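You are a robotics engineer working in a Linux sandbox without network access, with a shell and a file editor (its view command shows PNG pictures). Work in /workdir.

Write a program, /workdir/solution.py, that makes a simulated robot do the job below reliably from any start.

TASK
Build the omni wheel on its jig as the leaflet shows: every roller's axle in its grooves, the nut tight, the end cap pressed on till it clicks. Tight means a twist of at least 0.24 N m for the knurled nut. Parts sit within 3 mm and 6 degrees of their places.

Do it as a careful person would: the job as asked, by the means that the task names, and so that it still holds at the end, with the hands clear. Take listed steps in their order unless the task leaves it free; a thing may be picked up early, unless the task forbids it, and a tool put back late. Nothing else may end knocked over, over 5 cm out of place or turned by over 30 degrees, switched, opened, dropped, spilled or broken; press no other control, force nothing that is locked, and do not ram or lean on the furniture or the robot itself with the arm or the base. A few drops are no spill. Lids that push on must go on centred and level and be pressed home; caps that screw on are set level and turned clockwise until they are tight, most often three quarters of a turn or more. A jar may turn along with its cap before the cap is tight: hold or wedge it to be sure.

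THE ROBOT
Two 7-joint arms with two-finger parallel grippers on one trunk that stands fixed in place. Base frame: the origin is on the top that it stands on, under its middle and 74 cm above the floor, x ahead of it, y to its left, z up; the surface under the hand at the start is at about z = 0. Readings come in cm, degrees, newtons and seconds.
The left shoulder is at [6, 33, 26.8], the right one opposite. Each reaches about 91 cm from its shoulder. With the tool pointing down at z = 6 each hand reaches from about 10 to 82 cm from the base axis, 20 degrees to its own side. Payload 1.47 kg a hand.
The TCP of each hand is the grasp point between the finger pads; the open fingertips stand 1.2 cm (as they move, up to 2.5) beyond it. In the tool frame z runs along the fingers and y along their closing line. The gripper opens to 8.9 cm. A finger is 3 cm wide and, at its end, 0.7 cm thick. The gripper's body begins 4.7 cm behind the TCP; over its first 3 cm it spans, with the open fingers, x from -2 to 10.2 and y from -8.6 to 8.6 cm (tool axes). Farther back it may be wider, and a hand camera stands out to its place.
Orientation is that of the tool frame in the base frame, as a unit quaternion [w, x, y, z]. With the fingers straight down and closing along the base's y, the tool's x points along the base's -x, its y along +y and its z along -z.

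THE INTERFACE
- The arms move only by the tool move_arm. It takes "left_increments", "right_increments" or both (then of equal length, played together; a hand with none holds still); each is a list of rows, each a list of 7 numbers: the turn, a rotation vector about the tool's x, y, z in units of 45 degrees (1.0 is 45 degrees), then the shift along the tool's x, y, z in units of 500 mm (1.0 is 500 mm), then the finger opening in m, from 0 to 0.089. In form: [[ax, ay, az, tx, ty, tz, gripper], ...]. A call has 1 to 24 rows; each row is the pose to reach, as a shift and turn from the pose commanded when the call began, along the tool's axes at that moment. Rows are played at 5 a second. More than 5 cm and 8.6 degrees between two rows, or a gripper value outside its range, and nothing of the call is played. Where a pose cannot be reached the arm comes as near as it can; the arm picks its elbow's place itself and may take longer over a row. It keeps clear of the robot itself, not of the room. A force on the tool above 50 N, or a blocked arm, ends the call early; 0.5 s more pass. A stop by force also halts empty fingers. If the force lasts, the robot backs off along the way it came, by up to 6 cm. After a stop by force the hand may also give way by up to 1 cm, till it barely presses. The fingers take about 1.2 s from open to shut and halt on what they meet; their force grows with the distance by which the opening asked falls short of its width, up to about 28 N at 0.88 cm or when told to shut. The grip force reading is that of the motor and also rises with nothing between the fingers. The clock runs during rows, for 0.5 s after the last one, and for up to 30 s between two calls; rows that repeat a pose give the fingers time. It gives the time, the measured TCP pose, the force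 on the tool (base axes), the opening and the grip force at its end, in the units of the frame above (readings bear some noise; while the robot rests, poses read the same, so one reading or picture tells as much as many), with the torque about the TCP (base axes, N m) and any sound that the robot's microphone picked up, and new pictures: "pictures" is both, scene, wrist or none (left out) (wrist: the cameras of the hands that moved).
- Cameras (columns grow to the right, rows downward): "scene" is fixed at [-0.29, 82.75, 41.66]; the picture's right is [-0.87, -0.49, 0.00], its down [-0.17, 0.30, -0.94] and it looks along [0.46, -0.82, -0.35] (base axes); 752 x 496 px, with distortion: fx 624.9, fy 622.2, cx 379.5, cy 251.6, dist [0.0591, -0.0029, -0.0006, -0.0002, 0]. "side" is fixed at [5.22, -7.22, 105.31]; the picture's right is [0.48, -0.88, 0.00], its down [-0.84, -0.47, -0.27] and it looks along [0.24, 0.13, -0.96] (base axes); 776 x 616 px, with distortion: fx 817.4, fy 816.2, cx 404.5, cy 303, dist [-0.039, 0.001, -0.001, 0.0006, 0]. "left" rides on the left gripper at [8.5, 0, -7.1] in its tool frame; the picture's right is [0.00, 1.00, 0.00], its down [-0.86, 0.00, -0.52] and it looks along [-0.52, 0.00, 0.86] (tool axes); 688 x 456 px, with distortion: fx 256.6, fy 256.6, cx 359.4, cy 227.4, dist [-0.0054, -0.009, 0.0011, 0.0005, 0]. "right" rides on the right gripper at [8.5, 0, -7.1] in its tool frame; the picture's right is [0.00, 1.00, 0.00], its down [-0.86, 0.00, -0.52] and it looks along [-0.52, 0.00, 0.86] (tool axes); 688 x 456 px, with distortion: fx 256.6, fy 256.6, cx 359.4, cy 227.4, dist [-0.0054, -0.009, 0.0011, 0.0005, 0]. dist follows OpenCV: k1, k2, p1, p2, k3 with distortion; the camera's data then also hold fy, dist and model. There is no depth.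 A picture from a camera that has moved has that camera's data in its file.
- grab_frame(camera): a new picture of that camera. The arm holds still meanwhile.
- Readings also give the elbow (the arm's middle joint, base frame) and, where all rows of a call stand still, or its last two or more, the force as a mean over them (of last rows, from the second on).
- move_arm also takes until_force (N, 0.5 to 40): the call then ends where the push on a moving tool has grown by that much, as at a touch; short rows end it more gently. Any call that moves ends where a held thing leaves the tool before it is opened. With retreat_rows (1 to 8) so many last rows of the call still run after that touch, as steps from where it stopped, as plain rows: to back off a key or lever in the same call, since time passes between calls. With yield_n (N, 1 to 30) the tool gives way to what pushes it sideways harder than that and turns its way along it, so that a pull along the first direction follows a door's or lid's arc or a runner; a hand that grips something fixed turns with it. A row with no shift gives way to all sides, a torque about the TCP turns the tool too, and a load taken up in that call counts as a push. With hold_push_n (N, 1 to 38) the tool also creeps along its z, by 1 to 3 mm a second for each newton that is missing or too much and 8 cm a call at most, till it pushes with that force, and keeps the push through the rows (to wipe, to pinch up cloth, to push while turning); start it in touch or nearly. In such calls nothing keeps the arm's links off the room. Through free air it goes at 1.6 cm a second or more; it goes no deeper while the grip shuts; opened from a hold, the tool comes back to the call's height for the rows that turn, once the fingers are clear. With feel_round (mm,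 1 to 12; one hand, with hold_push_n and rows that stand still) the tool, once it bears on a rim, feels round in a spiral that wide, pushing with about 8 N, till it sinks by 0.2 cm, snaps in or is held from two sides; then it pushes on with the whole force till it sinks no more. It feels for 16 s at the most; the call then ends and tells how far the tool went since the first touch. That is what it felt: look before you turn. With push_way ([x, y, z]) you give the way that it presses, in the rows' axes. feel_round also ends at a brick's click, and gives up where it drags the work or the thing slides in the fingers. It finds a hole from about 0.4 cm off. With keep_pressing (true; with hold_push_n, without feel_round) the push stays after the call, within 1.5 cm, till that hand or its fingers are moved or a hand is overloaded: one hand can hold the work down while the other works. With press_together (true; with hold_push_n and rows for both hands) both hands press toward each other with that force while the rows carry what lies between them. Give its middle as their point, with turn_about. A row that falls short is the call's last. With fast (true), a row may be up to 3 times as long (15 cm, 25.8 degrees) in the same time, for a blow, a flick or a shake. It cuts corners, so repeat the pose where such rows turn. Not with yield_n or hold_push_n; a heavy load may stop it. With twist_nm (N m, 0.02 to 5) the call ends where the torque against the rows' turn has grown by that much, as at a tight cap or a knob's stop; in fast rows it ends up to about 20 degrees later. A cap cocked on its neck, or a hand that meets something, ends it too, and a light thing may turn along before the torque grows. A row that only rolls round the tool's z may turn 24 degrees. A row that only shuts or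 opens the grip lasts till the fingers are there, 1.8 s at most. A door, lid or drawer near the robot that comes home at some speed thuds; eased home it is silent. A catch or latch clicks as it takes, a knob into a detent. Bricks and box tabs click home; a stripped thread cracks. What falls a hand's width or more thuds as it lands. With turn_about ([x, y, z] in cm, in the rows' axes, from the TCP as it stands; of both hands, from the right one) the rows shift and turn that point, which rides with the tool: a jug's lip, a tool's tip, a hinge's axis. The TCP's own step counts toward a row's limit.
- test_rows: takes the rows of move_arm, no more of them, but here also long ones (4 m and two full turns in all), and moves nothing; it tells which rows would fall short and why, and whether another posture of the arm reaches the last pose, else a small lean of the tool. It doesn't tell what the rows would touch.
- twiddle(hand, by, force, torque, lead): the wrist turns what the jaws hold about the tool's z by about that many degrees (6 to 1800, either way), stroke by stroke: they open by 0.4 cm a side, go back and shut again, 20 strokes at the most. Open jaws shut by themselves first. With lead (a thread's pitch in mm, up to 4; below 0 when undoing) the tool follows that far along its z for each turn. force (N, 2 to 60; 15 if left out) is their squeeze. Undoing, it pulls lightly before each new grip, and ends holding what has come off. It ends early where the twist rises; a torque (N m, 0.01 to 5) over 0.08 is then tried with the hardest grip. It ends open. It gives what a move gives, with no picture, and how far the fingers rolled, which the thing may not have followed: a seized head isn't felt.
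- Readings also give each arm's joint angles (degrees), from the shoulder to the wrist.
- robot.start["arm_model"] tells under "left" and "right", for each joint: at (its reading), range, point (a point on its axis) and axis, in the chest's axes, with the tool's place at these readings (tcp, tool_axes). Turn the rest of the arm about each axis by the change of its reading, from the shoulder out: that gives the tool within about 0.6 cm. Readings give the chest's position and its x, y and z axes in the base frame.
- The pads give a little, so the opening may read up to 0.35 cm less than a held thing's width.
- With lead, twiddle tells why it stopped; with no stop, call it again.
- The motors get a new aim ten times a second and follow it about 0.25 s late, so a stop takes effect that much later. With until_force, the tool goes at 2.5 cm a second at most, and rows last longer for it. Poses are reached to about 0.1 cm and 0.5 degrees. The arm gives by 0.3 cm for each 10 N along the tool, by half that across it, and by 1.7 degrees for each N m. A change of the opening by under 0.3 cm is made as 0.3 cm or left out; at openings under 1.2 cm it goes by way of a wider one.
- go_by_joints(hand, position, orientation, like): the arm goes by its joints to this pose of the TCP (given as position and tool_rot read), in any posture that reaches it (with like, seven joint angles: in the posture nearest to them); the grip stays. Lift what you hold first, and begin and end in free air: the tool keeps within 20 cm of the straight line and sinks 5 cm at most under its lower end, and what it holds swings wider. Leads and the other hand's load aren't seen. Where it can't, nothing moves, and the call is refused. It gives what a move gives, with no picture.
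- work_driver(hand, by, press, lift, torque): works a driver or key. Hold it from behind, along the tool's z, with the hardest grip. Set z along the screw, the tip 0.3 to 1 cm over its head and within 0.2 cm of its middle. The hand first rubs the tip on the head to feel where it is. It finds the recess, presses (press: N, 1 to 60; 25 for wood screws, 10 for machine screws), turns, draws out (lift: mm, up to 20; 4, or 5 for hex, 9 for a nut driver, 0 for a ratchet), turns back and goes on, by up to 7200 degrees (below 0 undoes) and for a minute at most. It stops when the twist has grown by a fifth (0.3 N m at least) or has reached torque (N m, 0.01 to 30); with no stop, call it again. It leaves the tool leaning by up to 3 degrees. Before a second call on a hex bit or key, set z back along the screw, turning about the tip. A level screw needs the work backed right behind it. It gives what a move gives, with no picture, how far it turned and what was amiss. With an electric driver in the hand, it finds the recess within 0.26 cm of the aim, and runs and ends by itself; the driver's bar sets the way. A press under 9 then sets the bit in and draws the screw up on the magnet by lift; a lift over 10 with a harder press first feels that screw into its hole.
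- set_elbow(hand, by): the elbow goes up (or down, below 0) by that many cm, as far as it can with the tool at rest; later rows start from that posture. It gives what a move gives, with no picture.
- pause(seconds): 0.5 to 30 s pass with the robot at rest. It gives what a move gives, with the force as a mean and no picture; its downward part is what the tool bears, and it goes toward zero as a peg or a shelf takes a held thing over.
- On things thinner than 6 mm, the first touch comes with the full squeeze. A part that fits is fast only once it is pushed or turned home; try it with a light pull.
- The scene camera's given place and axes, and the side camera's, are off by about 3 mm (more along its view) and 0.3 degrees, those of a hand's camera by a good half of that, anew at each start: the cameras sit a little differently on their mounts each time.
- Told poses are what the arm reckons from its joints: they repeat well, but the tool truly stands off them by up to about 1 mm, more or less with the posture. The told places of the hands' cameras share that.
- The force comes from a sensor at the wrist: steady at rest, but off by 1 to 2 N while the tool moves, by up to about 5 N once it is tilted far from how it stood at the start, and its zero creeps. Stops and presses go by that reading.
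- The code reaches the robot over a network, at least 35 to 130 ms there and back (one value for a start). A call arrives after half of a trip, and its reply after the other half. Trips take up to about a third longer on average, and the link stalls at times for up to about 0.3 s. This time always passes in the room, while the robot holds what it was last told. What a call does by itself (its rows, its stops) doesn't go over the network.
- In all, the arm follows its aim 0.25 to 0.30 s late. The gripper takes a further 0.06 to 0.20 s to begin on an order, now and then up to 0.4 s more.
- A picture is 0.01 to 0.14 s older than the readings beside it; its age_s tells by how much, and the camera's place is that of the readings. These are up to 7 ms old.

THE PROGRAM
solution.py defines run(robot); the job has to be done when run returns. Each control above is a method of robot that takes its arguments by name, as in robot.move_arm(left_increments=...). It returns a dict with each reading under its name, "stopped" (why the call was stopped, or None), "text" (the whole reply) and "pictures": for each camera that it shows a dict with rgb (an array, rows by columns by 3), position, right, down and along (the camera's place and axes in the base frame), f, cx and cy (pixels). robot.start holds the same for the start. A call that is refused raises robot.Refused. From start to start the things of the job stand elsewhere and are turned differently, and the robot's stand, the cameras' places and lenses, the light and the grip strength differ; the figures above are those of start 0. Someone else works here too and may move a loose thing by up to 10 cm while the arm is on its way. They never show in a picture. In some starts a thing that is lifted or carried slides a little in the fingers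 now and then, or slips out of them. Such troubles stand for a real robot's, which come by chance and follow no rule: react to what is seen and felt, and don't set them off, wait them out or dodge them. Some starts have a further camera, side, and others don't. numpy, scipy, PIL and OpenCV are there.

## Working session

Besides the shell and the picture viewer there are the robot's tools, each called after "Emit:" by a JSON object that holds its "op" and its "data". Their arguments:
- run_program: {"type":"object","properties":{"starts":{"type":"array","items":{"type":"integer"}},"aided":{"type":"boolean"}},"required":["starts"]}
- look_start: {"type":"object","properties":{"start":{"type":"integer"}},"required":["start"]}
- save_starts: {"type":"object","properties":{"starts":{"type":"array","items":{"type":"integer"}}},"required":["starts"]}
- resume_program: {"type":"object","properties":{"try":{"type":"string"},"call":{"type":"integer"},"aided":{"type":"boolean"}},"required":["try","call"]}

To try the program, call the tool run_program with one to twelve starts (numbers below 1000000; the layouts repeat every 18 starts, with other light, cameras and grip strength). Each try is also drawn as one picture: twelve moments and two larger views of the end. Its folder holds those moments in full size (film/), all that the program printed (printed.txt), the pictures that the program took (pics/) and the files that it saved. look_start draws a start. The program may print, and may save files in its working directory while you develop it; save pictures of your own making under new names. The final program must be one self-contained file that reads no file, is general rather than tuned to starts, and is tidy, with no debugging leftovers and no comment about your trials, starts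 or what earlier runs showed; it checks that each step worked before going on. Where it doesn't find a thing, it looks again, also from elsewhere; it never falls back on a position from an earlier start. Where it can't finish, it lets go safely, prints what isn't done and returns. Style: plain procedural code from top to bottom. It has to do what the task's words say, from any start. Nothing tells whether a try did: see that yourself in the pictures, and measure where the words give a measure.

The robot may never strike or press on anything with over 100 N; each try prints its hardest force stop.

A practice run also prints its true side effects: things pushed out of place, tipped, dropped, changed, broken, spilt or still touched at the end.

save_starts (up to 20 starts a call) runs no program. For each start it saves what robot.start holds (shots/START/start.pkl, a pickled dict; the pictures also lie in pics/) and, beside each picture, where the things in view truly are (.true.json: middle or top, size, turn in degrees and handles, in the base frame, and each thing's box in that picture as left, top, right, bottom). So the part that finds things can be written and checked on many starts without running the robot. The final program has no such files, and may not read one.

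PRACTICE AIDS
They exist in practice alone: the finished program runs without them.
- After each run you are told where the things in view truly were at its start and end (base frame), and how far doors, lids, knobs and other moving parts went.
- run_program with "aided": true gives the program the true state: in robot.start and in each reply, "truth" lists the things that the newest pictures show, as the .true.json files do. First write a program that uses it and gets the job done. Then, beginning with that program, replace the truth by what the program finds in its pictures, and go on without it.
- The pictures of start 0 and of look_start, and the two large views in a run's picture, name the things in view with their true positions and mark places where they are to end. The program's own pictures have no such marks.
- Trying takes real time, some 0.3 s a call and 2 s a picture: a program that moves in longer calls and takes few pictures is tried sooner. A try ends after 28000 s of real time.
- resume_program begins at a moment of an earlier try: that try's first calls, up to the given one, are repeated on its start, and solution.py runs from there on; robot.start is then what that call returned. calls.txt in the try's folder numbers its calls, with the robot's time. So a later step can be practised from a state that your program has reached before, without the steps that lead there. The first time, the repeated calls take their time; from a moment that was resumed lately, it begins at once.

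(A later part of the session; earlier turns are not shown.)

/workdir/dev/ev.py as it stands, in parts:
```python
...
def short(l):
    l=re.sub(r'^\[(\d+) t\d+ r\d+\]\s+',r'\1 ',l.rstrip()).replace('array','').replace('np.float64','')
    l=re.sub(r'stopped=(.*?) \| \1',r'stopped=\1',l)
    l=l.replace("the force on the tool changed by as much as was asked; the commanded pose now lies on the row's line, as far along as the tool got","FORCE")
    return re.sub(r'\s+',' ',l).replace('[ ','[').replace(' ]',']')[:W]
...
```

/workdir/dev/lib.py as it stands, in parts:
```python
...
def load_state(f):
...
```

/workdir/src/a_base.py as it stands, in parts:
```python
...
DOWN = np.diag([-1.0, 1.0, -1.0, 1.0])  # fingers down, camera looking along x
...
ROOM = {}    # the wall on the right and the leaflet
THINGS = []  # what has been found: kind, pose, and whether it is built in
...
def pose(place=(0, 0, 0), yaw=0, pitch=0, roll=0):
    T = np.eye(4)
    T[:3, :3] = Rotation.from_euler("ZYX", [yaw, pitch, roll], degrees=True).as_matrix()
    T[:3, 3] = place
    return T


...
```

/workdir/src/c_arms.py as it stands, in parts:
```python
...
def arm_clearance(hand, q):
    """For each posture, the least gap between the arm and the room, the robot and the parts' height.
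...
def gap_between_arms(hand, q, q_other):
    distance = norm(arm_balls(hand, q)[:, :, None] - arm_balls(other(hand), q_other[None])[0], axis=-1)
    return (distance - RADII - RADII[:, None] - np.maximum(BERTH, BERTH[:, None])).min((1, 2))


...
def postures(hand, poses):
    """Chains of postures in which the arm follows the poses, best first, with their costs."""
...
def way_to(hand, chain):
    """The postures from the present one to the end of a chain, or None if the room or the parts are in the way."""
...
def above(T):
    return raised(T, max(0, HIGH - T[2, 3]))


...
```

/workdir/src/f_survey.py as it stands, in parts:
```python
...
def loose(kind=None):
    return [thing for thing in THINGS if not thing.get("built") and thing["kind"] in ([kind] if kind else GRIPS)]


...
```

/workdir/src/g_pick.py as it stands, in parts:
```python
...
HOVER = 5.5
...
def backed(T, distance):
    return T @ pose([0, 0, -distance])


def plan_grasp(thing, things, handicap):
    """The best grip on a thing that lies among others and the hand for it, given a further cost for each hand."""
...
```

```bash
cd /workdir; W=150 python3 dev/ev.py '036_*' | grep -v "heard: snap" | cut -c1-150; cat runs/036_*/joints.txt | awk '{g=$12; o=$14; if (g<1) a++; if (g<2) b++; if (o>5) c++; if (o>12) d++; n++} END {print n, "gap<1",a,"gap<2",b,"off>5",c,"off>12",d}'; grep -c LEANT runs/036_*/joints.txt | tr '\n' ' '
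```

```text
== 036_start100
0 park: no way right 1 [60. -23.8 -21.7 119. -8.7 83.3 -138.9]
265 wiggle to -0.02 F [0.4, 0.6, 1.4] M [-0.09, 0.08, -0.01] w 4.80
474 placed [0.03 0.06 -0.08 0.74 -0.33 3.79] merit 0.68 | true-est [0.01 0.02 0.08] dyaw 29.5 tilt 0
493 move_arm stopped=stopped in row 4 (right hand): it sank and bears again, or is held from two sides; the commanded pose is now the measured one | t
   repeats: {}
== 036_start101
74 wiggle to 1.44 F [-1.0, 1.0, 5.5] M [0.07, 0.07, -0.01] w 2.21
77 feel to 0.10 F [-0.1, -0.1, 0.2] M [0.02, 0.05, -0.01] w 2.21
337 pick (41.00 16.00 1.39 y37.1 t0.0) -> (41.10 15.94 1.96 y30.5 t48.7) merit -0.14 | true-est [-1. -8.14 -0.56] dyaw 35.5 tilt 82
337 LOST roller (41.10 15.94 1.96 y30.5 t48.7)
502 placed [0.03 0.01 -0.03 0.33 -0.75 15.96] merit 0.73 | true-est [-0.03 -0.03 0.03] dyaw -30.6 tilt 0
521 move_arm stopped=stopped in row 4 (left hand): it sank and bears again, or is held from two sides; the commanded pose is now the measured one | th
   repeats: {}
== 036_start102
74 pick (19.83 7.94 1.23 y94.6 t-1.9) -> (20.16 8.27 1.66 y99.1 t4.2) merit 0.00 | true-est [-1.86 6.03 -0.26] dyaw 30.9 tilt 98
74 LOST roller (20.16 8.27 1.66 y99.1 t4.2)
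92 NOTE not reached [0.44 -0.45 0.92 -0.25 -0.02 0.12] F [0.1, -0.2, 0.6] M [-0.08, -0.02, 0.04] w 3.56
144 travel: detour left [49.8 -21.4 0.9 143.4 -0.7 56.2 -129.4]
574 placed [-0.05 -0.02 -0.02 -1.01 0.07 3.59] merit 0.64 | true-est [0.05 -0.02 0.02] dyaw 30.2 tilt 0
593 move_arm stopped=stopped in row 4 (right hand): it sank and bears again, or is held from two sides; the commanded pose is now the measured one | t
   repeats: {'travel:detourleft[]': 12}
== 036_start103
0 park: no way right 1 [82.5 -24.1 -51.5 125.3 -19.8 71.4 -139.8]
98 travel: detour left [39.2 -48.4 -27.3 133.8 -19.9 91.2 -160.1]
252 pick (34.18 -14.25 0.00 y-1.5 t0.0) -> (34.14 -14.21 0.00 y-3.5 t0.0) merit 0.02 | true-est [-7.24 -1.49 0.04] dyaw 2.5 tilt 0
252 LOST middle spider (34.14 -14.21 0.00 y-3.5 t0.0)
489 placed [0.04 -0. -0.05 -0.25 -0.86 16.34] merit 0.66 | true-est [-0. -0.03 0.05] dyaw -30.3 tilt 0
523 move_arm stopped=stopped in row 4 (left hand): it sank and bears again, or is held from two sides; the commanded pose is now the measured one | th
   repeats: {'travel:detourleft[]': 2}
== 036_start104
114 wiggle to 0.16 F [-3.6, 1.7, 3.2] M [0.12, 0.27, -0.03] w 2.18
511 placed [-0.03 -0. 0.07 -0.11 -0.06 7.73] merit 0.65 | true-est [0.02 0. -0.07] dyaw 0.1 tilt 0
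530 move_arm stopped=stopped in row 4 (left hand): it sank and bears again, or is held from two sides; the commanded pose is now the measured one | th
   repeats: {}
== 036_start105
208 NOTE plan anew [0.14 0.19 -0.1 -0. 5.1 -0.67] -0.36
505 placed [0.06 -0.03 -0.06 -0.52 -0.89 12.56] merit 0.67 | true-est [0.02 -0.06 0.06] dyaw -0.0 tilt 0
524 move_arm stopped=stopped in row 4 (left hand): it sank and bears again, or is held from two sides; the commanded pose is now the measured one | th
   repeats: {}
== 036_start106
0 park: no way right 1 [58. -25.1 -20.3 117.8 -8.5 86.1 -139.9]
347 pick (25.00 -25.00 1.39 y180.0 t0.0) -> (25.06 -24.52 2.48 y-174.4 t16.1) merit 0.00 | true-est [8.94 -1.48 -1.08] dyaw -7.6 tilt 26
347 LOST roller (25.06 -24.52 2.48 y-174.4 t16.1)
467 grip [0.01 0.02 0.35 0.06 -0.27 0.08] merit 0.88 0 | true-est [0.02 0.09 -0.05] dyaw 0.5 tilt 0
542 placed [0.04 -0. 0. -0.23 -0.28 14.] merit 0.77 | true-est [0.05 0.01 -0.] dyaw 0.4 tilt 0
561 move_arm stopped=stopped in row 4 (left hand): it sank and bears again, or is held from two sides; the commanded pose is now the measured one | th
   repeats: {}
== 036_start107
114 wiggle to 0.00 F [-1.6, 0.1, 3.1] M [0.09, -0.01, 0.04] w 2.20
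122 placed [0.01 0.06 -0.05 0.11 -0.04 -3.59] merit 0.65 | true-est [-0.08 0.05 0.02] dyaw 1.5 tilt 0
351 move_arm stopped=None | left hand out of reach, approached as far as the arm can: row 3 (row 3: the arm would meet the robot's body; short by 1.1 
367 grip [0.02 -0. -0.01 0.02 0.08 0.26] merit 0.39 0 | true-est [-0.06 -0.04 0.04] dyaw -0.3 tilt 14
529 move_arm stopped=stopped in row 4 (left hand): it sank and bears again, or is held from two sides; the commanded pose is now the measured one | th
   repeats: {}
== 036_start108
282 wiggle to 0.01 F [-3.5, 1.4, 0.8] M [-0.02, 0.03, 0.06] w 4.80
489 placed [0. 0.02 0.05 -0.1 -0.02 14.11] merit 0.75 | true-est [-0.01 -0. -0.05] dyaw 29.9 tilt 0
508 move_arm stopped=stopped in row 4 (left hand): it sank and bears again, or is held from two sides; the commanded pose is now the measured one | th
   repeats: {}
== 036_start109
114 wiggle to 0.01 F [-0.7, 0.6, 2.1] M [0.08, 0.08, -0.02] w 2.21
492 placed [-0.03 0.04 -0.09 0.96 0.46 19.51] merit 0.66 | true-est [0.01 -0.05 0.09] dyaw -29.6 tilt 0
511 move_arm stopped=stopped in row 4 (left hand): it sank and bears again, or is held from two sides; the commanded pose is now the measured one | th
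   repeats: {}
== 036_start110
508 placed [0.03 -0.04 0.07 0.07 -0.32 21.15] merit 0.74 | true-est [0.02 0. -0.07] dyaw 0.1 tilt 0
527 move_arm stopped=stopped in row 4 (left hand): it sank and bears again, or is held from two sides; the commanded pose is now the measured one | th
   repeats: {}
== 036_start111
97 pick (42.21 11.99 0.00 y6.9 t0.0) -> (42.38 11.79 0.00 y15.2 t0.0) merit 0.00 | true-est [-4.68 -2.59 -3.03] dyaw 5.8 tilt 102
97 LOST hub (42.38 11.79 0.00 y15.2 t0.0)
120 grip [-0.14 -0.03 -0. -0.38 0.11 0.06] merit 0.46 9 | true-est [-0.03 0.02 0.21] dyaw 0.2 tilt 27
391 move_arm stopped=None | right hand out of reach, approached as far as the arm can: row 5 (row 5: the arm is stretched; short by 2.4 cm and 0.0 deg
392 move_arm stopped=None | right hand out of reach, approached as far as the arm can: row 1 (row 1: the arm is stretched; short by 1.8 cm and 0.0 deg
520 placed [0.02 -0.02 -0.03 -0.25 -0.35 12.97] merit 0.71 | true-est [0.05 -0.01 0.03] dyaw -0.4 tilt 0
540 move_arm stopped=stopped in row 4 (right hand): it sank and bears again, or is held from two sides; the commanded pose is now the measured one | t
   repeats: {}
5138 gap<1 3 gap<2 16 off>5 49 off>12 11
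runs/036_start100/joints.txt:0 runs/036_start101/joints.txt:0 runs/036_start102/joints.txt:0 runs/036_start103/joints.txt:0 runs/036_start104/joints.txt:0 runs/036_start105/joints.txt:0 runs/036_start106/joints.txt:0 runs/036_start107/joints.txt:0 runs/036_start108/joints.txt:0 runs/036_start109/joints.txt:0 runs/036_start110/joints.txt:0 runs/036_start111/joints.txt:0 
```

```bash
cd /workdir && awk '($12<1.6 || $14>10) {print FILENAME, $0}' runs/036_*/joints.txt | sed 's/runs.036_//; s/.joints.txt//' ; W=200 python3 dev/ev.py 036_start102 84 175 | cut -c1-200 | head -50;  W=240 python3 dev/ev.py 036_start107 345 368;  W=220 python3 dev/ev.py 036_start111 380 400
```

```text
start100 34 go_by_joints right 41.6 0.7 14.6 120.8 0.0 58.6 -123.9 gap 10.6 off 14 
start100 38 go_by_joints right 44.3 2.4 17.2 119.0 -1.0 58.6 151.7 gap 10.6 off 12 
start100 82 go_by_joints right 70.0 -2.2 -10.8 124.1 -0.2 58.1 -120.8 gap 10.6 off 11 
start100 363 move_arm right 76.7 30.9 1.4 95.0 -0.2 54.2 77.2 gap 1.5 off 0 
start101 33 go_by_joints right 40.6 0.4 15.2 121.3 -0.2 58.3 -123.9 gap 10.6 off 15 
start101 37 go_by_joints right 43.2 2.1 17.7 119.3 -0.6 58.4 151.1 gap 10.6 off 12 
start101 259 move_arm right 94.2 30.1 -16.8 100.8 20.5 62.3 154.6 gap 1.4 off 0 
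start102 33 go_by_joints right 42.0 0.3 14.3 121.5 -0.2 58.0 -123.8 gap 10.6 off 14 
start102 37 go_by_joints right 44.3 2.3 17.1 119.2 -0.7 58.4 151.5 gap 10.6 off 12 
start103 101 go_by_joints right 53.4 -47.8 -6.7 90.1 -34.6 104.5 -151.1 gap 1.1 off 0 
start104 33 go_by_joints right 43.0 1.1 13.2 120.4 -0.2 58.7 -123.6 gap 10.6 off 13 
start104 426 go_by_joints right 26.0 -46.5 -3.9 92.3 -17.3 95.8 -165.3 gap 0.3 off 2 
start105 325 move_arm right 79.2 25.7 2.3 106.4 11.7 54.6 154.5 gap 0.8 off 0 
start107 33 go_by_joints right 42.4 0.6 13.6 121.1 -0.2 58.5 -124.0 gap 10.6 off 13 
start107 37 go_by_joints right 44.7 2.1 16.4 119.4 -0.8 58.4 151.4 gap 10.6 off 11 
start108 33 go_by_joints right 42.1 0.5 13.9 121.1 -0.2 58.5 -123.9 gap 10.6 off 14 
start108 37 go_by_joints right 44.4 2.2 16.7 119.4 -0.8 58.3 151.5 gap 10.6 off 11 
start108 349 go_by_joints right 77.9 2.6 12.8 118.5 -0.9 60.4 166.8 gap 6.0 off 14 
start108 380 move_arm right 73.1 32.6 4.8 98.3 -0.2 37.3 81.3 gap 1.5 off 0 
start109 411 go_by_joints left 78.5 42.7 -2.4 60.2 1.6 77.1 123.8 gap 1.0 off 3 
start109 412 move_arm left 76.8 47.7 0.4 71.4 -0.4 60.7 124.7 gap 1.0 off 0 
start109 414 move_arm left 76.8 50.0 0.4 72.5 -0.4 57.4 124.7 gap 1.0 off 0 
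start109 415 move_arm left 76.9 52.2 0.3 73.1 -0.4 54.7 124.7 gap 1.0 off 0 
start109 416 move_arm left 76.9 52.4 0.3 72.7 -0.4 54.9 124.7 gap 1.0 off 0 
start109 417 move_arm left 76.9 49.6 0.3 72.4 -0.3 58.0 124.6 gap 1.0 off 0 
start109 418 move_arm left 76.9 42.7 0.3 60.4 -0.3 76.9 124.6 gap 1.0 off 0 
start110 33 go_by_joints right 39.5 0.9 16.6 120.8 -0.2 58.5 -123.6 gap 10.6 off 16 
start110 37 go_by_joints right 43.0 2.7 18.4 118.7 -0.9 58.7 151.6 gap 10.6 off 13 
start110 138 go_by_joints right 25.6 -46.2 -4.0 91.9 -16.8 96.0 -165.7 gap 0.4 off 2 
start110 253 go_by_joints right 67.0 0.8 10.6 120.8 0.8 58.4 95.8 gap 8.5 off 11 
start110 289 go_by_joints right 46.2 -2.3 12.6 124.3 0.7 57.9 104.2 gap 10.6 off 13 
start111 33 go_by_joints right 41.0 0.7 15.0 120.9 -0.2 58.5 -123.8 gap 10.6 off 15 
start111 37 go_by_joints right 43.6 2.3 17.6 119.2 -0.7 58.5 151.5 gap 10.6 off 12 
start111 305 go_by_joints right 45.9 -2.4 13.2 124.4 0.5 57.7 11.3 gap 10.6 off 11 
start111 523 go_by_joints right 70.9 4.2 15.8 116.9 -1.3 58.9 147.4 gap 5.3 off 11 
== 036_start102
90 pick (23.38 16.25 1.67 y86.6 t22.2) -> (23.35 16.32 1.63 y85.9 t20.9) merit 0.67 | true-est [0.05 -0.12 0.07] dyaw 1.1 tilt 22
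92 NOTE not reached [0.44 -0.45 0.92 -0.25 -0.02 0.12] F [0.1, -0.2, 0.6] M [-0.08, -0.02, 0.04] w 3.56
93 plan roller (23.35 16.32 1.63 y85.9 t20.9) cost 107 right (([0.8, -0.9, 2.]), ([0., 0., 24.]), 3.55, '')
101 pick (23.35 16.32 1.63 y85.9 t20.9) -> (23.35 16.28 1.68 y86.0 t21.0) merit 0.63 | true-est [0.05 -0.08 0.02] dyaw 1.0 tilt 21
104 gripped F [-0.3, 0.0, 0.7] M [0.05, -0.06, -0.04] w 2.81 27.7 [0.03 0.04 0.01 -0.29 -0.1 0.]
106 spot [29. -13. 1.39] cost 6
109 grip [0.01 0.04 0. -0. -0.55 0.05] merit 0.68 0 | true-est [0.08 0.02 0.03] dyaw -0.1 tilt 23
111 set down [0.06 0.03 -0.06 -0.12 -0.09 0.17] F [-0.3, 0.2, 0.7] M [-0.04, -0.03, 0.0] w 2.81
114 turn in seat left hub 0 cost 3 gap 1.75
114 turn in seat right hub 0 cost 3 gap 1.75
114 plan hub (40.73 8.30 0.00 y6.8 t0.0) cost 8 left (([-0. , 0. , 5.3]), ([0., 0., 0.]), 3.77, '')
122 pick (40.73 8.30 0.00 y6.8 t0.0) -> (40.76 8.33 0.00 y5.3 t0.0) merit 0.65 | true-est [-0.06 -0.03 -0.03] dyaw 0.7 tilt 0
125 gripped F [-0.2, 0.2, -0.3] M [-0.06, -0.04, 0.0] w 2.21 23.0 [0.02 -0.01 0.04 0.01 -0.11 -0.04]
127 turn in seat left hub 0 cost 1 gap 2.00
130 grip [0.09 0.03 0.01 -0.64 1.41 -0.32] merit 0.57 0 | true-est [-0.03 -0. -0.01] dyaw -0.4 tilt 0
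130 wheel [-0.01 0.01 0.03] top [-0.01 0.01 0.03]
133 grip [0.03 0.01 0.01 -0.12 0.43 -0.18] merit 0.60 0 | true-est [-0.01 -0. -0.01] dyaw -1.1 tilt 1
133 wheel [-0.05 0.01 0.03] top [-0.05 0.01 0.03]
135 miss [-0.07 0.01 -0.05 -0.07 -0.12 0.03]
136 lowered to 0.06 True F [-0.4, 0.9, 0.3] M [-0.08, 0.0, 0.0] w 2.21
141 aim left [-0.1 -0.11 -0.1 0.07 0.12 -0.03]
143 wheel [0.08 -0.01 -0.15] top [0.08 -0.01 -0.15]
143 placed [-0.02 0.03 -0.04 0.01 0.15 -0.06] merit 0.63 | true-est [-0.01 -0.07 0.01] dyaw 0.1 tilt 0
143 turn in seat left inner spider 0 cost 32 gap -0.06
143 turn in seat right inner spider 0 cost 35 gap -0.06
143 plan inner spider (19.95 -20.59 -0.00 y73.3 t0.0) cost 14 left (([-0. , -0. , 2.8]), ([180., 0., 0.]), 6.44, '')
144 go over: making room left 20 0
144 travel: detour left [49.8 -21.4 0.9 143.4 -0.7 56.2 -129.4]
145 go over: making room left 25 0
145 travel: detour left [39. -48.6 -27.1 134. -19.9 90.9 -160.4]
146 go over: making room left 25 0
146 turn in seat left inner spider 0 cost 32 gap -0.06
146 turn in seat right inner spider 0 cost 35 gap -0.06
146 plan inner spider (19.95 -20.59 -0.00 y73.3 t0.0) cost 21 left (([-0. , -0. , 2.8]), ([-90., 0., 0.]), 6.44, '')
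146 go over: making room left 25 0
146 travel: detour left [55.6 -13.9 -1.4 119.7 -0.5 74.1 -125.7]
147 go over: making room left 25 0
147 travel: detour left [39. -48.2 -26.9 134. -19.9 90.9 -160.]
148 aim left [0.03 -0.16 0.02 0. -0.11 0.11]
148 go over: making room left 25 0
148 turn in seat left inner spider 0 cost 32 gap -0.06
148 turn in seat right inner spider 0 cost 35 gap -0.06
148 plan inner spider (19.95 -20.59 -0.00 y73.3 t0.0) cost 32 left (([-0. , -0. , 2.8]), ([90., 0., 0.]), 6.44, '')
148 go over: making room left 25 0
148 travel: detour left [55.6 -13.6 -1.3 119.3 -0.5 74.2 -125.4]
149 go over: making room left 25 0
149 travel: detour left [38.8 -48.5 -27.1 134.1 -19.7 90.9 -160.3]
150 go over: making room left 25 0
150 turn in seat left inner spider 0 cost 32 gap -0.06
== 036_start107
347 wheel [-0. 0.03 -0.02] top [-0.01 0.04 0.12] | true-est [0.08 -0. -0.03] dyaw -0.3 tilt 0
347 placed [0.08 -0.03 0.05 0. 0.24 0.16] merit 0.67 | true-est [-0.03 0.09 -0.04] dyaw -0.4 tilt 19
347 turn in seat left roller 6 cost 21 gap 0.13
347 turn in seat right roller 6 cost 24 gap 0.13
347 plan roller (35.47 24.80 1.81 y99.6 t2.1) cost 98 left (([-0. , -0.8, 1.5]), ([90., 0., 0.]), 7.6, 'POOR')
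347 plan roller (14.06 24.53 1.36 y87.9 t-1.4) cost 71 left (([-1. , -0. , 1.6]), ([0., -30., 0.]), 4.35, 'POOR')
351 move_arm stopped=None | left hand out of reach, approached as far as the arm can: row 3 (row 3: the arm would meet the robot's body; short by 1.1 cm and 0.0 degrees)
356 pick (14.06 24.53 1.36 y87.9 t-1.4) -> (14.02 24.74 1.34 y87.3 t0.6) merit 0.77 | true-est [0.08 -0.04 0.06] dyaw 0.7 tilt 0
359 gripped F [-0.2, 0.2, 0.3] M [-0.07, 0.03, 0.01] w 2.80 21.9 [0. -0.08 0. 0.13 0.3 0.]
359 low way [40. 15. 1.39] None
359 low way [17. -3. 1.39] None
359 low way [20. -6. 1.39] None
359 low way [43. 12. 1.39] None
359 low way [24. -8. 1.39] None
359 low way [16. 1. 1.39] None
359 low way [43. 7. 1.39] None
359 low way [43. 2. 1.39] None
359 low way [27. -11. 1.39] None
359 low way [41. -3. 1.39] None
359 low way [38. -6. 1.39] None
359 low way [31. -13. 1.39] None
359 low way [37. -10. 1.39] None
359 low way [42. -7. 1.39] None
361 turn in seat left roller 6 cost 32 gap 0.01
364 grip [-0.04 0.01 -0.02 -0.03 -0.24 -0.43] merit 0.49 0 | true-est [0.03 -0.06 0.11] dyaw -0.5 tilt 13
364 wheel [0.01 -0.1 0.08] top [0.02 -0.12 0.16] | true-est [0.07 0.12 -0.03] dyaw -0.4 tilt 0
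367 grip [0.02 -0. -0.01 0.02 0.08 0.26] merit 0.39 0 | true-est [-0.06 -0.04 0.04] dyaw -0.3 tilt 14
367 wheel [-0.01 0.04 0.] top [0. 0.02 0.11] | true-est [0.06 0.1 -0.03] dyaw -0.5 tilt 0
   repeats: {}
== 036_start111
386 pick (35.50 31.22 1.98 y-5.8 t4.5) -> (35.58 31.30 1.88 y-5.4 t0.2) merit 0.81 | true-est [0.02 -0. 0.12] dyaw 0.4 tilt 0
387 aim right [0. 0.11 0.17 0.33 -0.13 0.01]
389 gripped F [-0.2, -0.4, 1.0] M [0.11, -0.04, 0.01] w 2.75 27.6 [0.02 0.02 -0. 0.1 -0.12 0.01]
391 move_arm stopped=None | right hand out of reach, approached as far as the arm can: row 5 (row 5: the arm is stretched; short by 2.4 cm and 0.0 degrees)
391 turn in seat right roller 6 cost 25 gap 0.11
392 move_arm stopped=None | right hand out of reach, approached as far as the arm can: row 1 (row 1: the arm is stretched; short by 1.8 cm and 0.0 degrees)
395 grip [-0.05 0.01 -0.01 -0. -0.95 0.11] merit 0.62 0 | true-est [-0.02 -0. 0.03] dyaw 0.7 tilt 22
395 wheel [0.04 -0.09 -0.01] top [0.04 -0.07 -0.] | true-est [-0.08 0. -0.03] dyaw -0.0 tilt 0
398 grip [-0. -0. -0. -0. -0.26 -0.1] merit 0.67 0 | true-est [0.03 -0.03 0.03] dyaw 0.5 tilt 22
398 wheel [-0.02 0.02 -0.01] top [-0.02 0.03 0.04] | true-est [-0.06 -0.03 -0.03] dyaw -0.1 tilt 0
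400 miss [-0. 0.05 0. -0.12 0.22 0.14]
   repeats: {}
```

```bash
cd /workdir && for f in runs/0{1,2,3}*/log.txt; do n=$(awk '/LOST/ {split($0,a,"("); split(a[2],b," "); if (b[3]>5) c++} END {print c+0}' $f); fd=$(grep -c "FORCED" $f); last=$(tail -1 $f | cut -d' ' -f1 | tr -d '['); [ "$last" -gt 400 ] && echo -n "$(basename $(dirname $f) | sed 's/_start/:/')=$((n-fd)) "; done; echo; W=200 python3 dev/ev.py 036_start102 150 190 | grep -E "plan|LOST|pick"; W=200 python3 dev/ev.py 036_start104 424 432 | grep -E "plan|go over"; W=200 python3 dev/ev.py 036_start110 134 142 | grep -E "plan|go over"
```

```text
010:0=0 011:0=0 011:13=0 011:16=0 011:7=0 011:8=0 012:0=0 013:0=0 014:0=0 015:0=0 016:11=0 017:37=0 017:38=0 017:39=0 017:40=1 017:41=0 017:42=1 022:42=0 023:43=2 023:44=0 023:46=0 023:48=0 023:49=0 023:51=0 023:52=1 023:53=1 028:43=0 029:43=0 030:43=0 032:54=0 032:55=0 032:56=0 032:57=0 032:58=1 032:59=0 032:63=0 032:71=1 033:60=0 033:62=0 033:64=1 033:65=0 033:66=1 036:100=0 036:101=0 036:102=0 036:103=0 036:104=0 036:105=0 036:106=0 036:107=0 036:108=0 036:109=0 036:110=0 036:111=0 
150 plan inner spider (19.95 -20.59 -0.00 y73.3 t0.0) cost 56 left (([-0. , -0. , 2.8]), ([0., 0., -0.]), 6.44, '')
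165 plan inner spider (19.95 -20.62 -0.00 y73.4 t0.0) cost 68 left (([-0. , -0. , 2.8]), ([180., 0., 0.]), 6.44, '')
168 plan inner spider (19.95 -20.62 -0.00 y73.4 t0.0) cost 73 left (([-0. , -0. , 2.8]), ([-90., 0., 0.]), 6.44, '')
170 plan inner spider (19.95 -20.62 -0.00 y73.4 t0.0) cost 74 right (([-0.1, -0. , 3.7]), ([-0., 28., 0.]), 5.58, 'POOR')
174 pick (19.95 -20.62 -0.00 y73.4 t0.0) -> (19.93 -20.54 0.00 y73.3 t0.0) merit 0.78 | true-est [0.07 -0.06 -0.03] dyaw -0.3 tilt 0
185 plan inner spider (32.00 -22.00 0.00 y73.3 t0.0) cost 11 right (([0. , 0. , 2.8]), ([0., 0., 0.]), 6.44, '')
189 pick (32.00 -22.00 0.00 y73.3 t0.0) -> (32.07 -21.99 0.00 y73.2 t0.0) merit 0.80 | true-est [0.03 -0.11 -0.03] dyaw -0.2 tilt 0
424 plan outer spider (22.41 -34.59 0.00 y51.2 t0.0) cost 24 left (([0. , -0. , 2.5]), ([135., 0., 0.]), 6.44, '')
425 go over: making room left 25 0
136 plan inner spider (15.96 -11.09 0.00 y56.5 t0.0) cost 7 left (([-0. , 0. , 2.8]), ([0., 0., 0.]), 6.44, '')
137 go over: making room left 25 0bash: [: : integer expected
bash: [: : integer expected
```

```bash
cd /workdir && ls runs/036_start104/c4*.pkl runs/036_start110/c1*.pkl runs/036_start102/c1*.pkl; cd dev && cat > t11.py <<'EOF'
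from lib import *
import lib
lib.log=lambda *a: None
for f,kind in (('036_start104/c424.pkl','outer spider'),('036_start110/c136.pkl','inner spider'),('036_start102/c143.pkl','inner spider')):
    load_state(f)
    p=plan_grasp(loose(kind)[0],THINGS,{'right':80}); T=p['tool']
    poses=[above(backed(T,HOVER)),backed(T,HOVER),T]
    ch=postures('left',poses)[0]
    ways=[w for c in ch[:25] for w in [way_to('left',c)] if w is not None][:5]
    print(f,p['hand'],T[:3,3],len(ways),ROOM['wall'])
    for R in [pose([33,-35,33])@DOWN,pose([30,-33,66],0,-40)@DOWN,pose([20,-33,80],0,-70)@DOWN,pose([10,-33,92],0,-100)@DOWN,pose([25,-38,75],0,-60)@DOWN,pose([40,-40,70],0,-60)@DOWN,pose([40,-40,50],0,-20)@DOWN,pose([15,-25,85],0,-90)@DOWN]:
        q,c=postures('right',[R])
        if not len(q): print('  none');continue
        q=q[:,0]; wall=arm_clearance('right',q)
        best=[]
        for w in ways:
            g=np.array([gap_between_arms('left',w,k).min() for k in q]); k=np.argmax(np.minimum(g+1,wall)); best.append((min(g[k]+1,wall[k]),g[k],wall[k],q[k].round()))
        print('  ',R[:3,3],max(best,key=lambda b:b[0])[1:])
EOF
python3 t11.py 2>&1 | sed 's/np.float64//g'
```

```text
runs/036_start102/c114.pkl
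runs/036_start102/c143.pkl
runs/036_start102/c146.pkl
runs/036_start102/c148.pkl
runs/036_start102/c150.pkl
runs/036_start102/c152.pkl
runs/036_start102/c168.pkl
runs/036_start102/c170.pkl
runs/036_start102/c185.pkl
runs/036_start104/c424.pkl
runs/036_start104/c453.pkl
runs/036_start104/c480.pkl
runs/036_start104/c497.pkl
runs/036_start110/c108.pkl
runs/036_start110/c136.pkl
runs/036_start110/c164.pkl
runs/036_start110/c192.pkl
036_start104/c424.pkl left [ 22.41 -34.59   2.48] 5 -54.2
   [ 33. -35.  33.] ((-7.485651402488864), (8.425831424104977), array([-13., -41.,   6., 135.,   4.,  86., 171.]))
   [ 30. -33.  66.] ((0.09689082143267358), (5.6303217562896375), array([-24., -46.,   4.,  92.,  16.,  95., 167.]))
   [ 20. -33.  80.] ((4.398738948169857), (3.2356583866504067), array([  13.,  -56.,    2.,   84.,  -13.,   83., -171.]))
   [ 10. -33.  92.] ((4.947034278697206), (1.1582088936799737), array([  18.,  -60.,    6.,   80.,  -25.,   64., -166.]))
   [ 25. -38.  75.] ((2.4548987948941945), (3.447179781092153), array([ -4., -52.,  -6.,  89.,   4.,  84., 171.]))
   [ 40. -40.  70.] ((5.889639048743655), (8.499999407404328), array([ 110.,   45., -168.,   98.,   56.,   83.,  138.]))
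   [ 40. -40.  50.] ((2.2738933249094395), (8.49999940740432), array([ 105.,   43., -152.,  106.,   35.,   98.,  138.]))
   [ 15. -25.  85.] ((2.0062425167068114), (2.6993473583856256), array([ 104.,  -36.,   22.,   87., -102.,  123., -135.]))
036_start110/c136.pkl left [ 15.96 -11.09   2.8 ] 5 -54.2
   [ 33. -35.  33.] ((1.5203137213380242), (7.771831830003374), array([ 117.,   55., -146.,  133.,   28.,   96.,  142.]))
   [ 30. -33.  66.] ((1.6691517839058165), (0.8050740634834881), array([  24.,  -46.,   -4.,   92.,  -16.,   95., -167.]))
   [ 20. -33.  80.] ((0.934041595833222), (2.153048714749005), array([  17.,  -56.,    3.,   84.,  -17.,   83., -169.]))
   [ 10. -33.  92.] ((1.0646695966617377), (1.19765301616252), array([  18.,  -60.,    7.,   80.,  -25.,   64., -166.]))
   [ 25. -38.  75.] ((0.4300426478071562), (10.287003186081542), array([-89., -43.,  -7.,  83.,  69., 119., 134.]))
   [ 40. -40.  70.] ((4.5022770914820125), (8.499997667440912), array([ 110.,   45., -168.,   98.,   56.,   83.,  138.]))
   [ 40. -40.  50.] ((1.8089170820770861), (8.499997667440883), array([ 105.,   43., -152.,  106.,   35.,   98.,  138.]))
   [ 15. -25.  85.] ((10.97602459623153), (3.75090484701673), array([ 112.,  -34.,   20.,   87., -108.,  127., -136.]))
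036_start102/c143.pkl left [ 19.95 -20.59   2.8 ] 5 -53.599999999999994
   [ 33. -35.  33.] ((-0.19289803827914875), (7.78252768951907), array([ 117.,   55., -146.,  133.,   28.,   96.,  142.]))
   [ 30. -33.  66.] ((-0.7942536236519699), (8.345720116933641), array([-55., -48.,   7.,  90.,  36., 105., 150.]))
   [ 20. -33.  80.] ((1.9622093088324255), (2.6196075113574437), array([  13.,  -56.,    2.,   84.,  -13.,   83., -171.]))
   [ 10. -33.  92.] ((2.534882643088023), (1.0416815146326002), array([  18.,  -60.,    7.,   80.,  -25.,   64., -166.]))
   [ 25. -38.  75.] ((0.10478376825006075), (3.481886477652319), array([ -4., -52.,  -6.,  89.,   4.,  84., 171.]))
   [ 40. -40.  70.] ((6.595162617349876), (7.899999437476022), array([ 110.,   45., -168.,   98.,   56.,   83.,  138.]))
   [ 40. -40.  50.] ((4.283320981154279), (7.8999994374760005), array([ 105.,   43., -152.,  105.,   35.,   98.,  138.]))
   [ 15. -25.  85.] ((9.890609903879687), (3.167803407927141), array([ 112.,  -34.,   20.,   87., -108.,  127., -136.]))
```

```bash
cd /workdir && for r in 100 103 107 110; do echo == $r; grep -E "twiddled| wheel |  nut |thread" runs/036_start$r/log.txt | tail -12 | sed 's/stopped in row.*: the/the/' | cut -c1-190 | head -9; done; grep -h "jig" runs/036_start10[037]/log.txt | grep calibrate | cut -c1-160; grep -A3 "twiddle" runs/036_start100/log.txt | cut -c1-420 | head -12
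```

```text
== 100
[454 t784 r1201]   wheel [ 0.03 -0.06 -0.  ] top [ 0.03 -0.06  0.01] | true-est [-0.05 -0.03  0.06] dyaw 0.0 tilt 0
[457 t787 r1206]   wheel [-0.01  0.01 -0.05] top [-0.01  0.01 -0.06] | true-est [-0.04 -0.04  0.06] dyaw 0.1 tilt 0
[461 t796 r1220]   thread at 1.06 True F [0.2, 0.4, 0.2] M [-0.08, 0.05, 0.01] w 3.41
[465 t863 r1352]   twiddled 900 None F [0.2, 0.2, -0.3] M [-0.03, 0.03, -0.01] w 5.04
[466 t926 r1538]   twiddled 900 None F [0.2, 0.6, 0.1] M [-0.09, 0.03, -0.01] w 4.99
[467 t992 r1731]   twiddled 900 None F [0.2, 0.2, -0.2] M [-0.02, 0.02, -0.01] w 4.97
[468 t1008 r1777]   twiddled 900 the twist at the wrist rose to the torque asked for F [0.1, 0.5, -0.3] M [-0.07, 0.01, -0.01] w 5.09
[474 t1013 r1786]   wheel [-0.01  0.01 -1.54] top [-0.01  0.01 -2.18] | true-est [-0.03  0.05 -0.04] dyaw 0.3 tilt 0
[474 t1013 r1786]   nut [ 0.03  0.06 -0.08  0.74 -0.33  3.79] merit 0.68 | true-est [0.01 0.02 0.08] dyaw 29.5 tilt 0
== 103
[458 t809 r1238]   wheel [ 0.01 -0.   -0.07] top [ 0.01 -0.   -0.08] | true-est [ 0.04 -0.01  0.06] dyaw -0.3 tilt 0
[470 t832 r1270]   wheel [-0.   -0.02 -0.03] top [-0.   -0.02  0.  ] | true-est [0.04 0.   0.06] dyaw -0.3 tilt 0
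[473 t835 r1277]   wheel [-0.   -0.02 -0.04] top [-0.   -0.02 -0.03] | true-est [0.05 0.02 0.06] dyaw -0.3 tilt 0
[477 t844 r1296]   thread at 1.02 True F [-1.5, -0.4, 1.0] M [0.17, -0.09, -0.01] w 3.41
[481 t912 r1433]   twiddled 900 None F [-0.8, -0.6, 0.1] M [0.09, -0.12, 0.0] w 5.08
[482 t978 r1615]   twiddled 900 None F [-1.1, -1.1, 0.6] M [0.17, -0.17, -0.01] w 5.04
[483 t1032 r1794]   twiddled 900 the twist at the wrist rose to the torque asked for F [-0.9, -0.7, 0.8] M [0.11, -0.15, -0.01] w 5.08
[489 t1037 r1803]   wheel [-0.05  0.02  0.07] top [-0.05  0.02 -6.36] | true-est [-0.    0.   -0.04] dyaw 0.1 tilt 0
[489 t1037 r1804]   nut [ 0.04 -0.   -0.05 -0.25 -0.86 16.34] merit 0.66 | true-est [-0.   -0.03  0.05] dyaw -30.3 tilt 0
== 107
[479 t835 r1291]   wheel [-0.01 -0.01  0.06] top [-0.01 -0.01  0.05] | true-est [-0.07 -0.    0.06] dyaw 0.2 tilt 0
[491 t856 r1319]   wheel [-0.    0.    0.03] top [-0.    0.    0.05] | true-est [-0.06 -0.    0.06] dyaw 0.1 tilt 0
[494 t859 r1325]   wheel [0.   0.01 0.02] top [0.   0.01 0.03] | true-est [-0.06 -0.02  0.06] dyaw 0.1 tilt 0
[498 t868 r1340]   thread at 1.05 True F [-0.7, 0.0, 0.4] M [-0.03, 0.0, 0.0] w 3.24
[502 t936 r1489]   twiddled 900 None F [0.0, 0.2, 0.1] M [-0.05, 0.02, 0.01] w 4.84
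[503 t1000 r1664]   twiddled 900 None F [0.3, 0.5, 0.3] M [-0.1, 0.06, 0.02] w 4.68
[504 t1039 r1785]   twiddled 900 the twist at the wrist rose to the torque asked for F [0.3, 0.2, 0.2] M [-0.05, 0.07, 0.01] w 4.80
[510 t1044 r1793]   wheel [-0.04 -0.01 -1.9 ] top [-0.04 -0.01 -3.03] | true-est [-0.02 -0.01 -0.04] dyaw 0.1 tilt 0
[510 t1044 r1794]   nut [-0.01 -0.02 -0.06 -0.66  0.14  1.44] merit 0.68 | true-est [-0.03 -0.03  0.06] dyaw -30.3 tilt 0
== 110
[477 t790 r1188]   wheel [-0.03  0.02 -0.06] top [-0.03  0.02 -0.01] | true-est [-0.01 -0.04  0.06] dyaw 0.0 tilt 0
[489 t812 r1216]   wheel [ 0.02  0.02 -0.05] top [ 0.02  0.02 -0.06] | true-est [-0.03 -0.07  0.06] dyaw 0.1 tilt 0
[492 t815 r1223]   wheel [0.   0.01 0.09] top [0.   0.01 0.11] | true-est [-0.04 -0.08  0.06] dyaw -0.0 tilt 0
[496 t824 r1237]   thread at 1.06 True F [-0.3, -0.8, -0.1] M [0.13, -0.01, 0.01] w 3.39
[500 t882 r1353]   twiddled 900 None F [-0.5, -0.4, -0.2] M [0.07, -0.08, 0.0] w 5.08
[501 t958 r1569]   twiddled 900 None F [-0.3, -0.4, -0.1] M [0.06, -0.05, -0.01] w 4.99
[502 t1007 r1704]   twiddled 900 the twist at the wrist rose to the torque asked for F [-0.4, -0.2, -0.5] M [0.03, -0.08, 0.01] w 4.96
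[508 t1012 r1712]   wheel [-0.1  -0.01 -1.54] top [-0.1  -0.01 -3.31] | true-est [ 0.06  0.03 -0.04] dyaw -0.7 tilt 0
[508 t1012 r1713]   nut [ 0.03 -0.04  0.07  0.07 -0.32 21.15] merit 0.74 | true-est [ 0.02  0.   -0.07] dyaw 0.1 tilt 0
[465 t863 r1352]       twiddle stopped=None | fingers rolled: 900.0 | strokes: 6
[465 t863 r1352]   twiddled 900 None F [0.2, 0.2, -0.3] M [-0.03, 0.03, -0.01] w 5.04
[466 t926 r1538]       twiddle stopped=None | fingers rolled: 552.0 | strokes: 7
[466 t926 r1538]   twiddled 900 None F [0.2, 0.6, 0.1] M [-0.09, 0.03, -0.01] w 4.99
[467 t992 r1731]       twiddle stopped=None | fingers rolled: 533.0 | strokes: 7
[467 t992 r1731]   twiddled 900 None F [0.2, 0.2, -0.2] M [-0.02, 0.02, -0.01] w 4.97
[468 t1008 r1777]       twiddle stopped=the twist at the wrist rose to the torque asked for | fingers rolled: 69.0 | strokes: 3 | stopped: the twist at the wrist rose to the torque asked for
[468 t1008 r1777]   twiddled 900 the twist at the wrist rose to the torque asked for F [0.1, 0.5, -0.3] M [-0.07, 0.01, -0.01] w 5.09
[474 t1013 r1786]   wheel [-0.01  0.01 -1.54] top [-0.01  0.01 -2.18] | true-est [-0.03  0.05 -0.04] dyaw 0.3 tilt 0
[474 t1013 r1786]   nut [ 0.03  0.06 -0.08  0.74 -0.33  3.79] merit 0.68 | true-est [0.01 0.02 0.08] dyaw 29.5 tilt 0
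[474 t1013 r1787]   placed [ 0.03  0.06 -0.08  0.74 -0.33  3.79] merit 0.68 | true-est [0.01 0.02 0.08] dyaw 29.5 tilt 0
```

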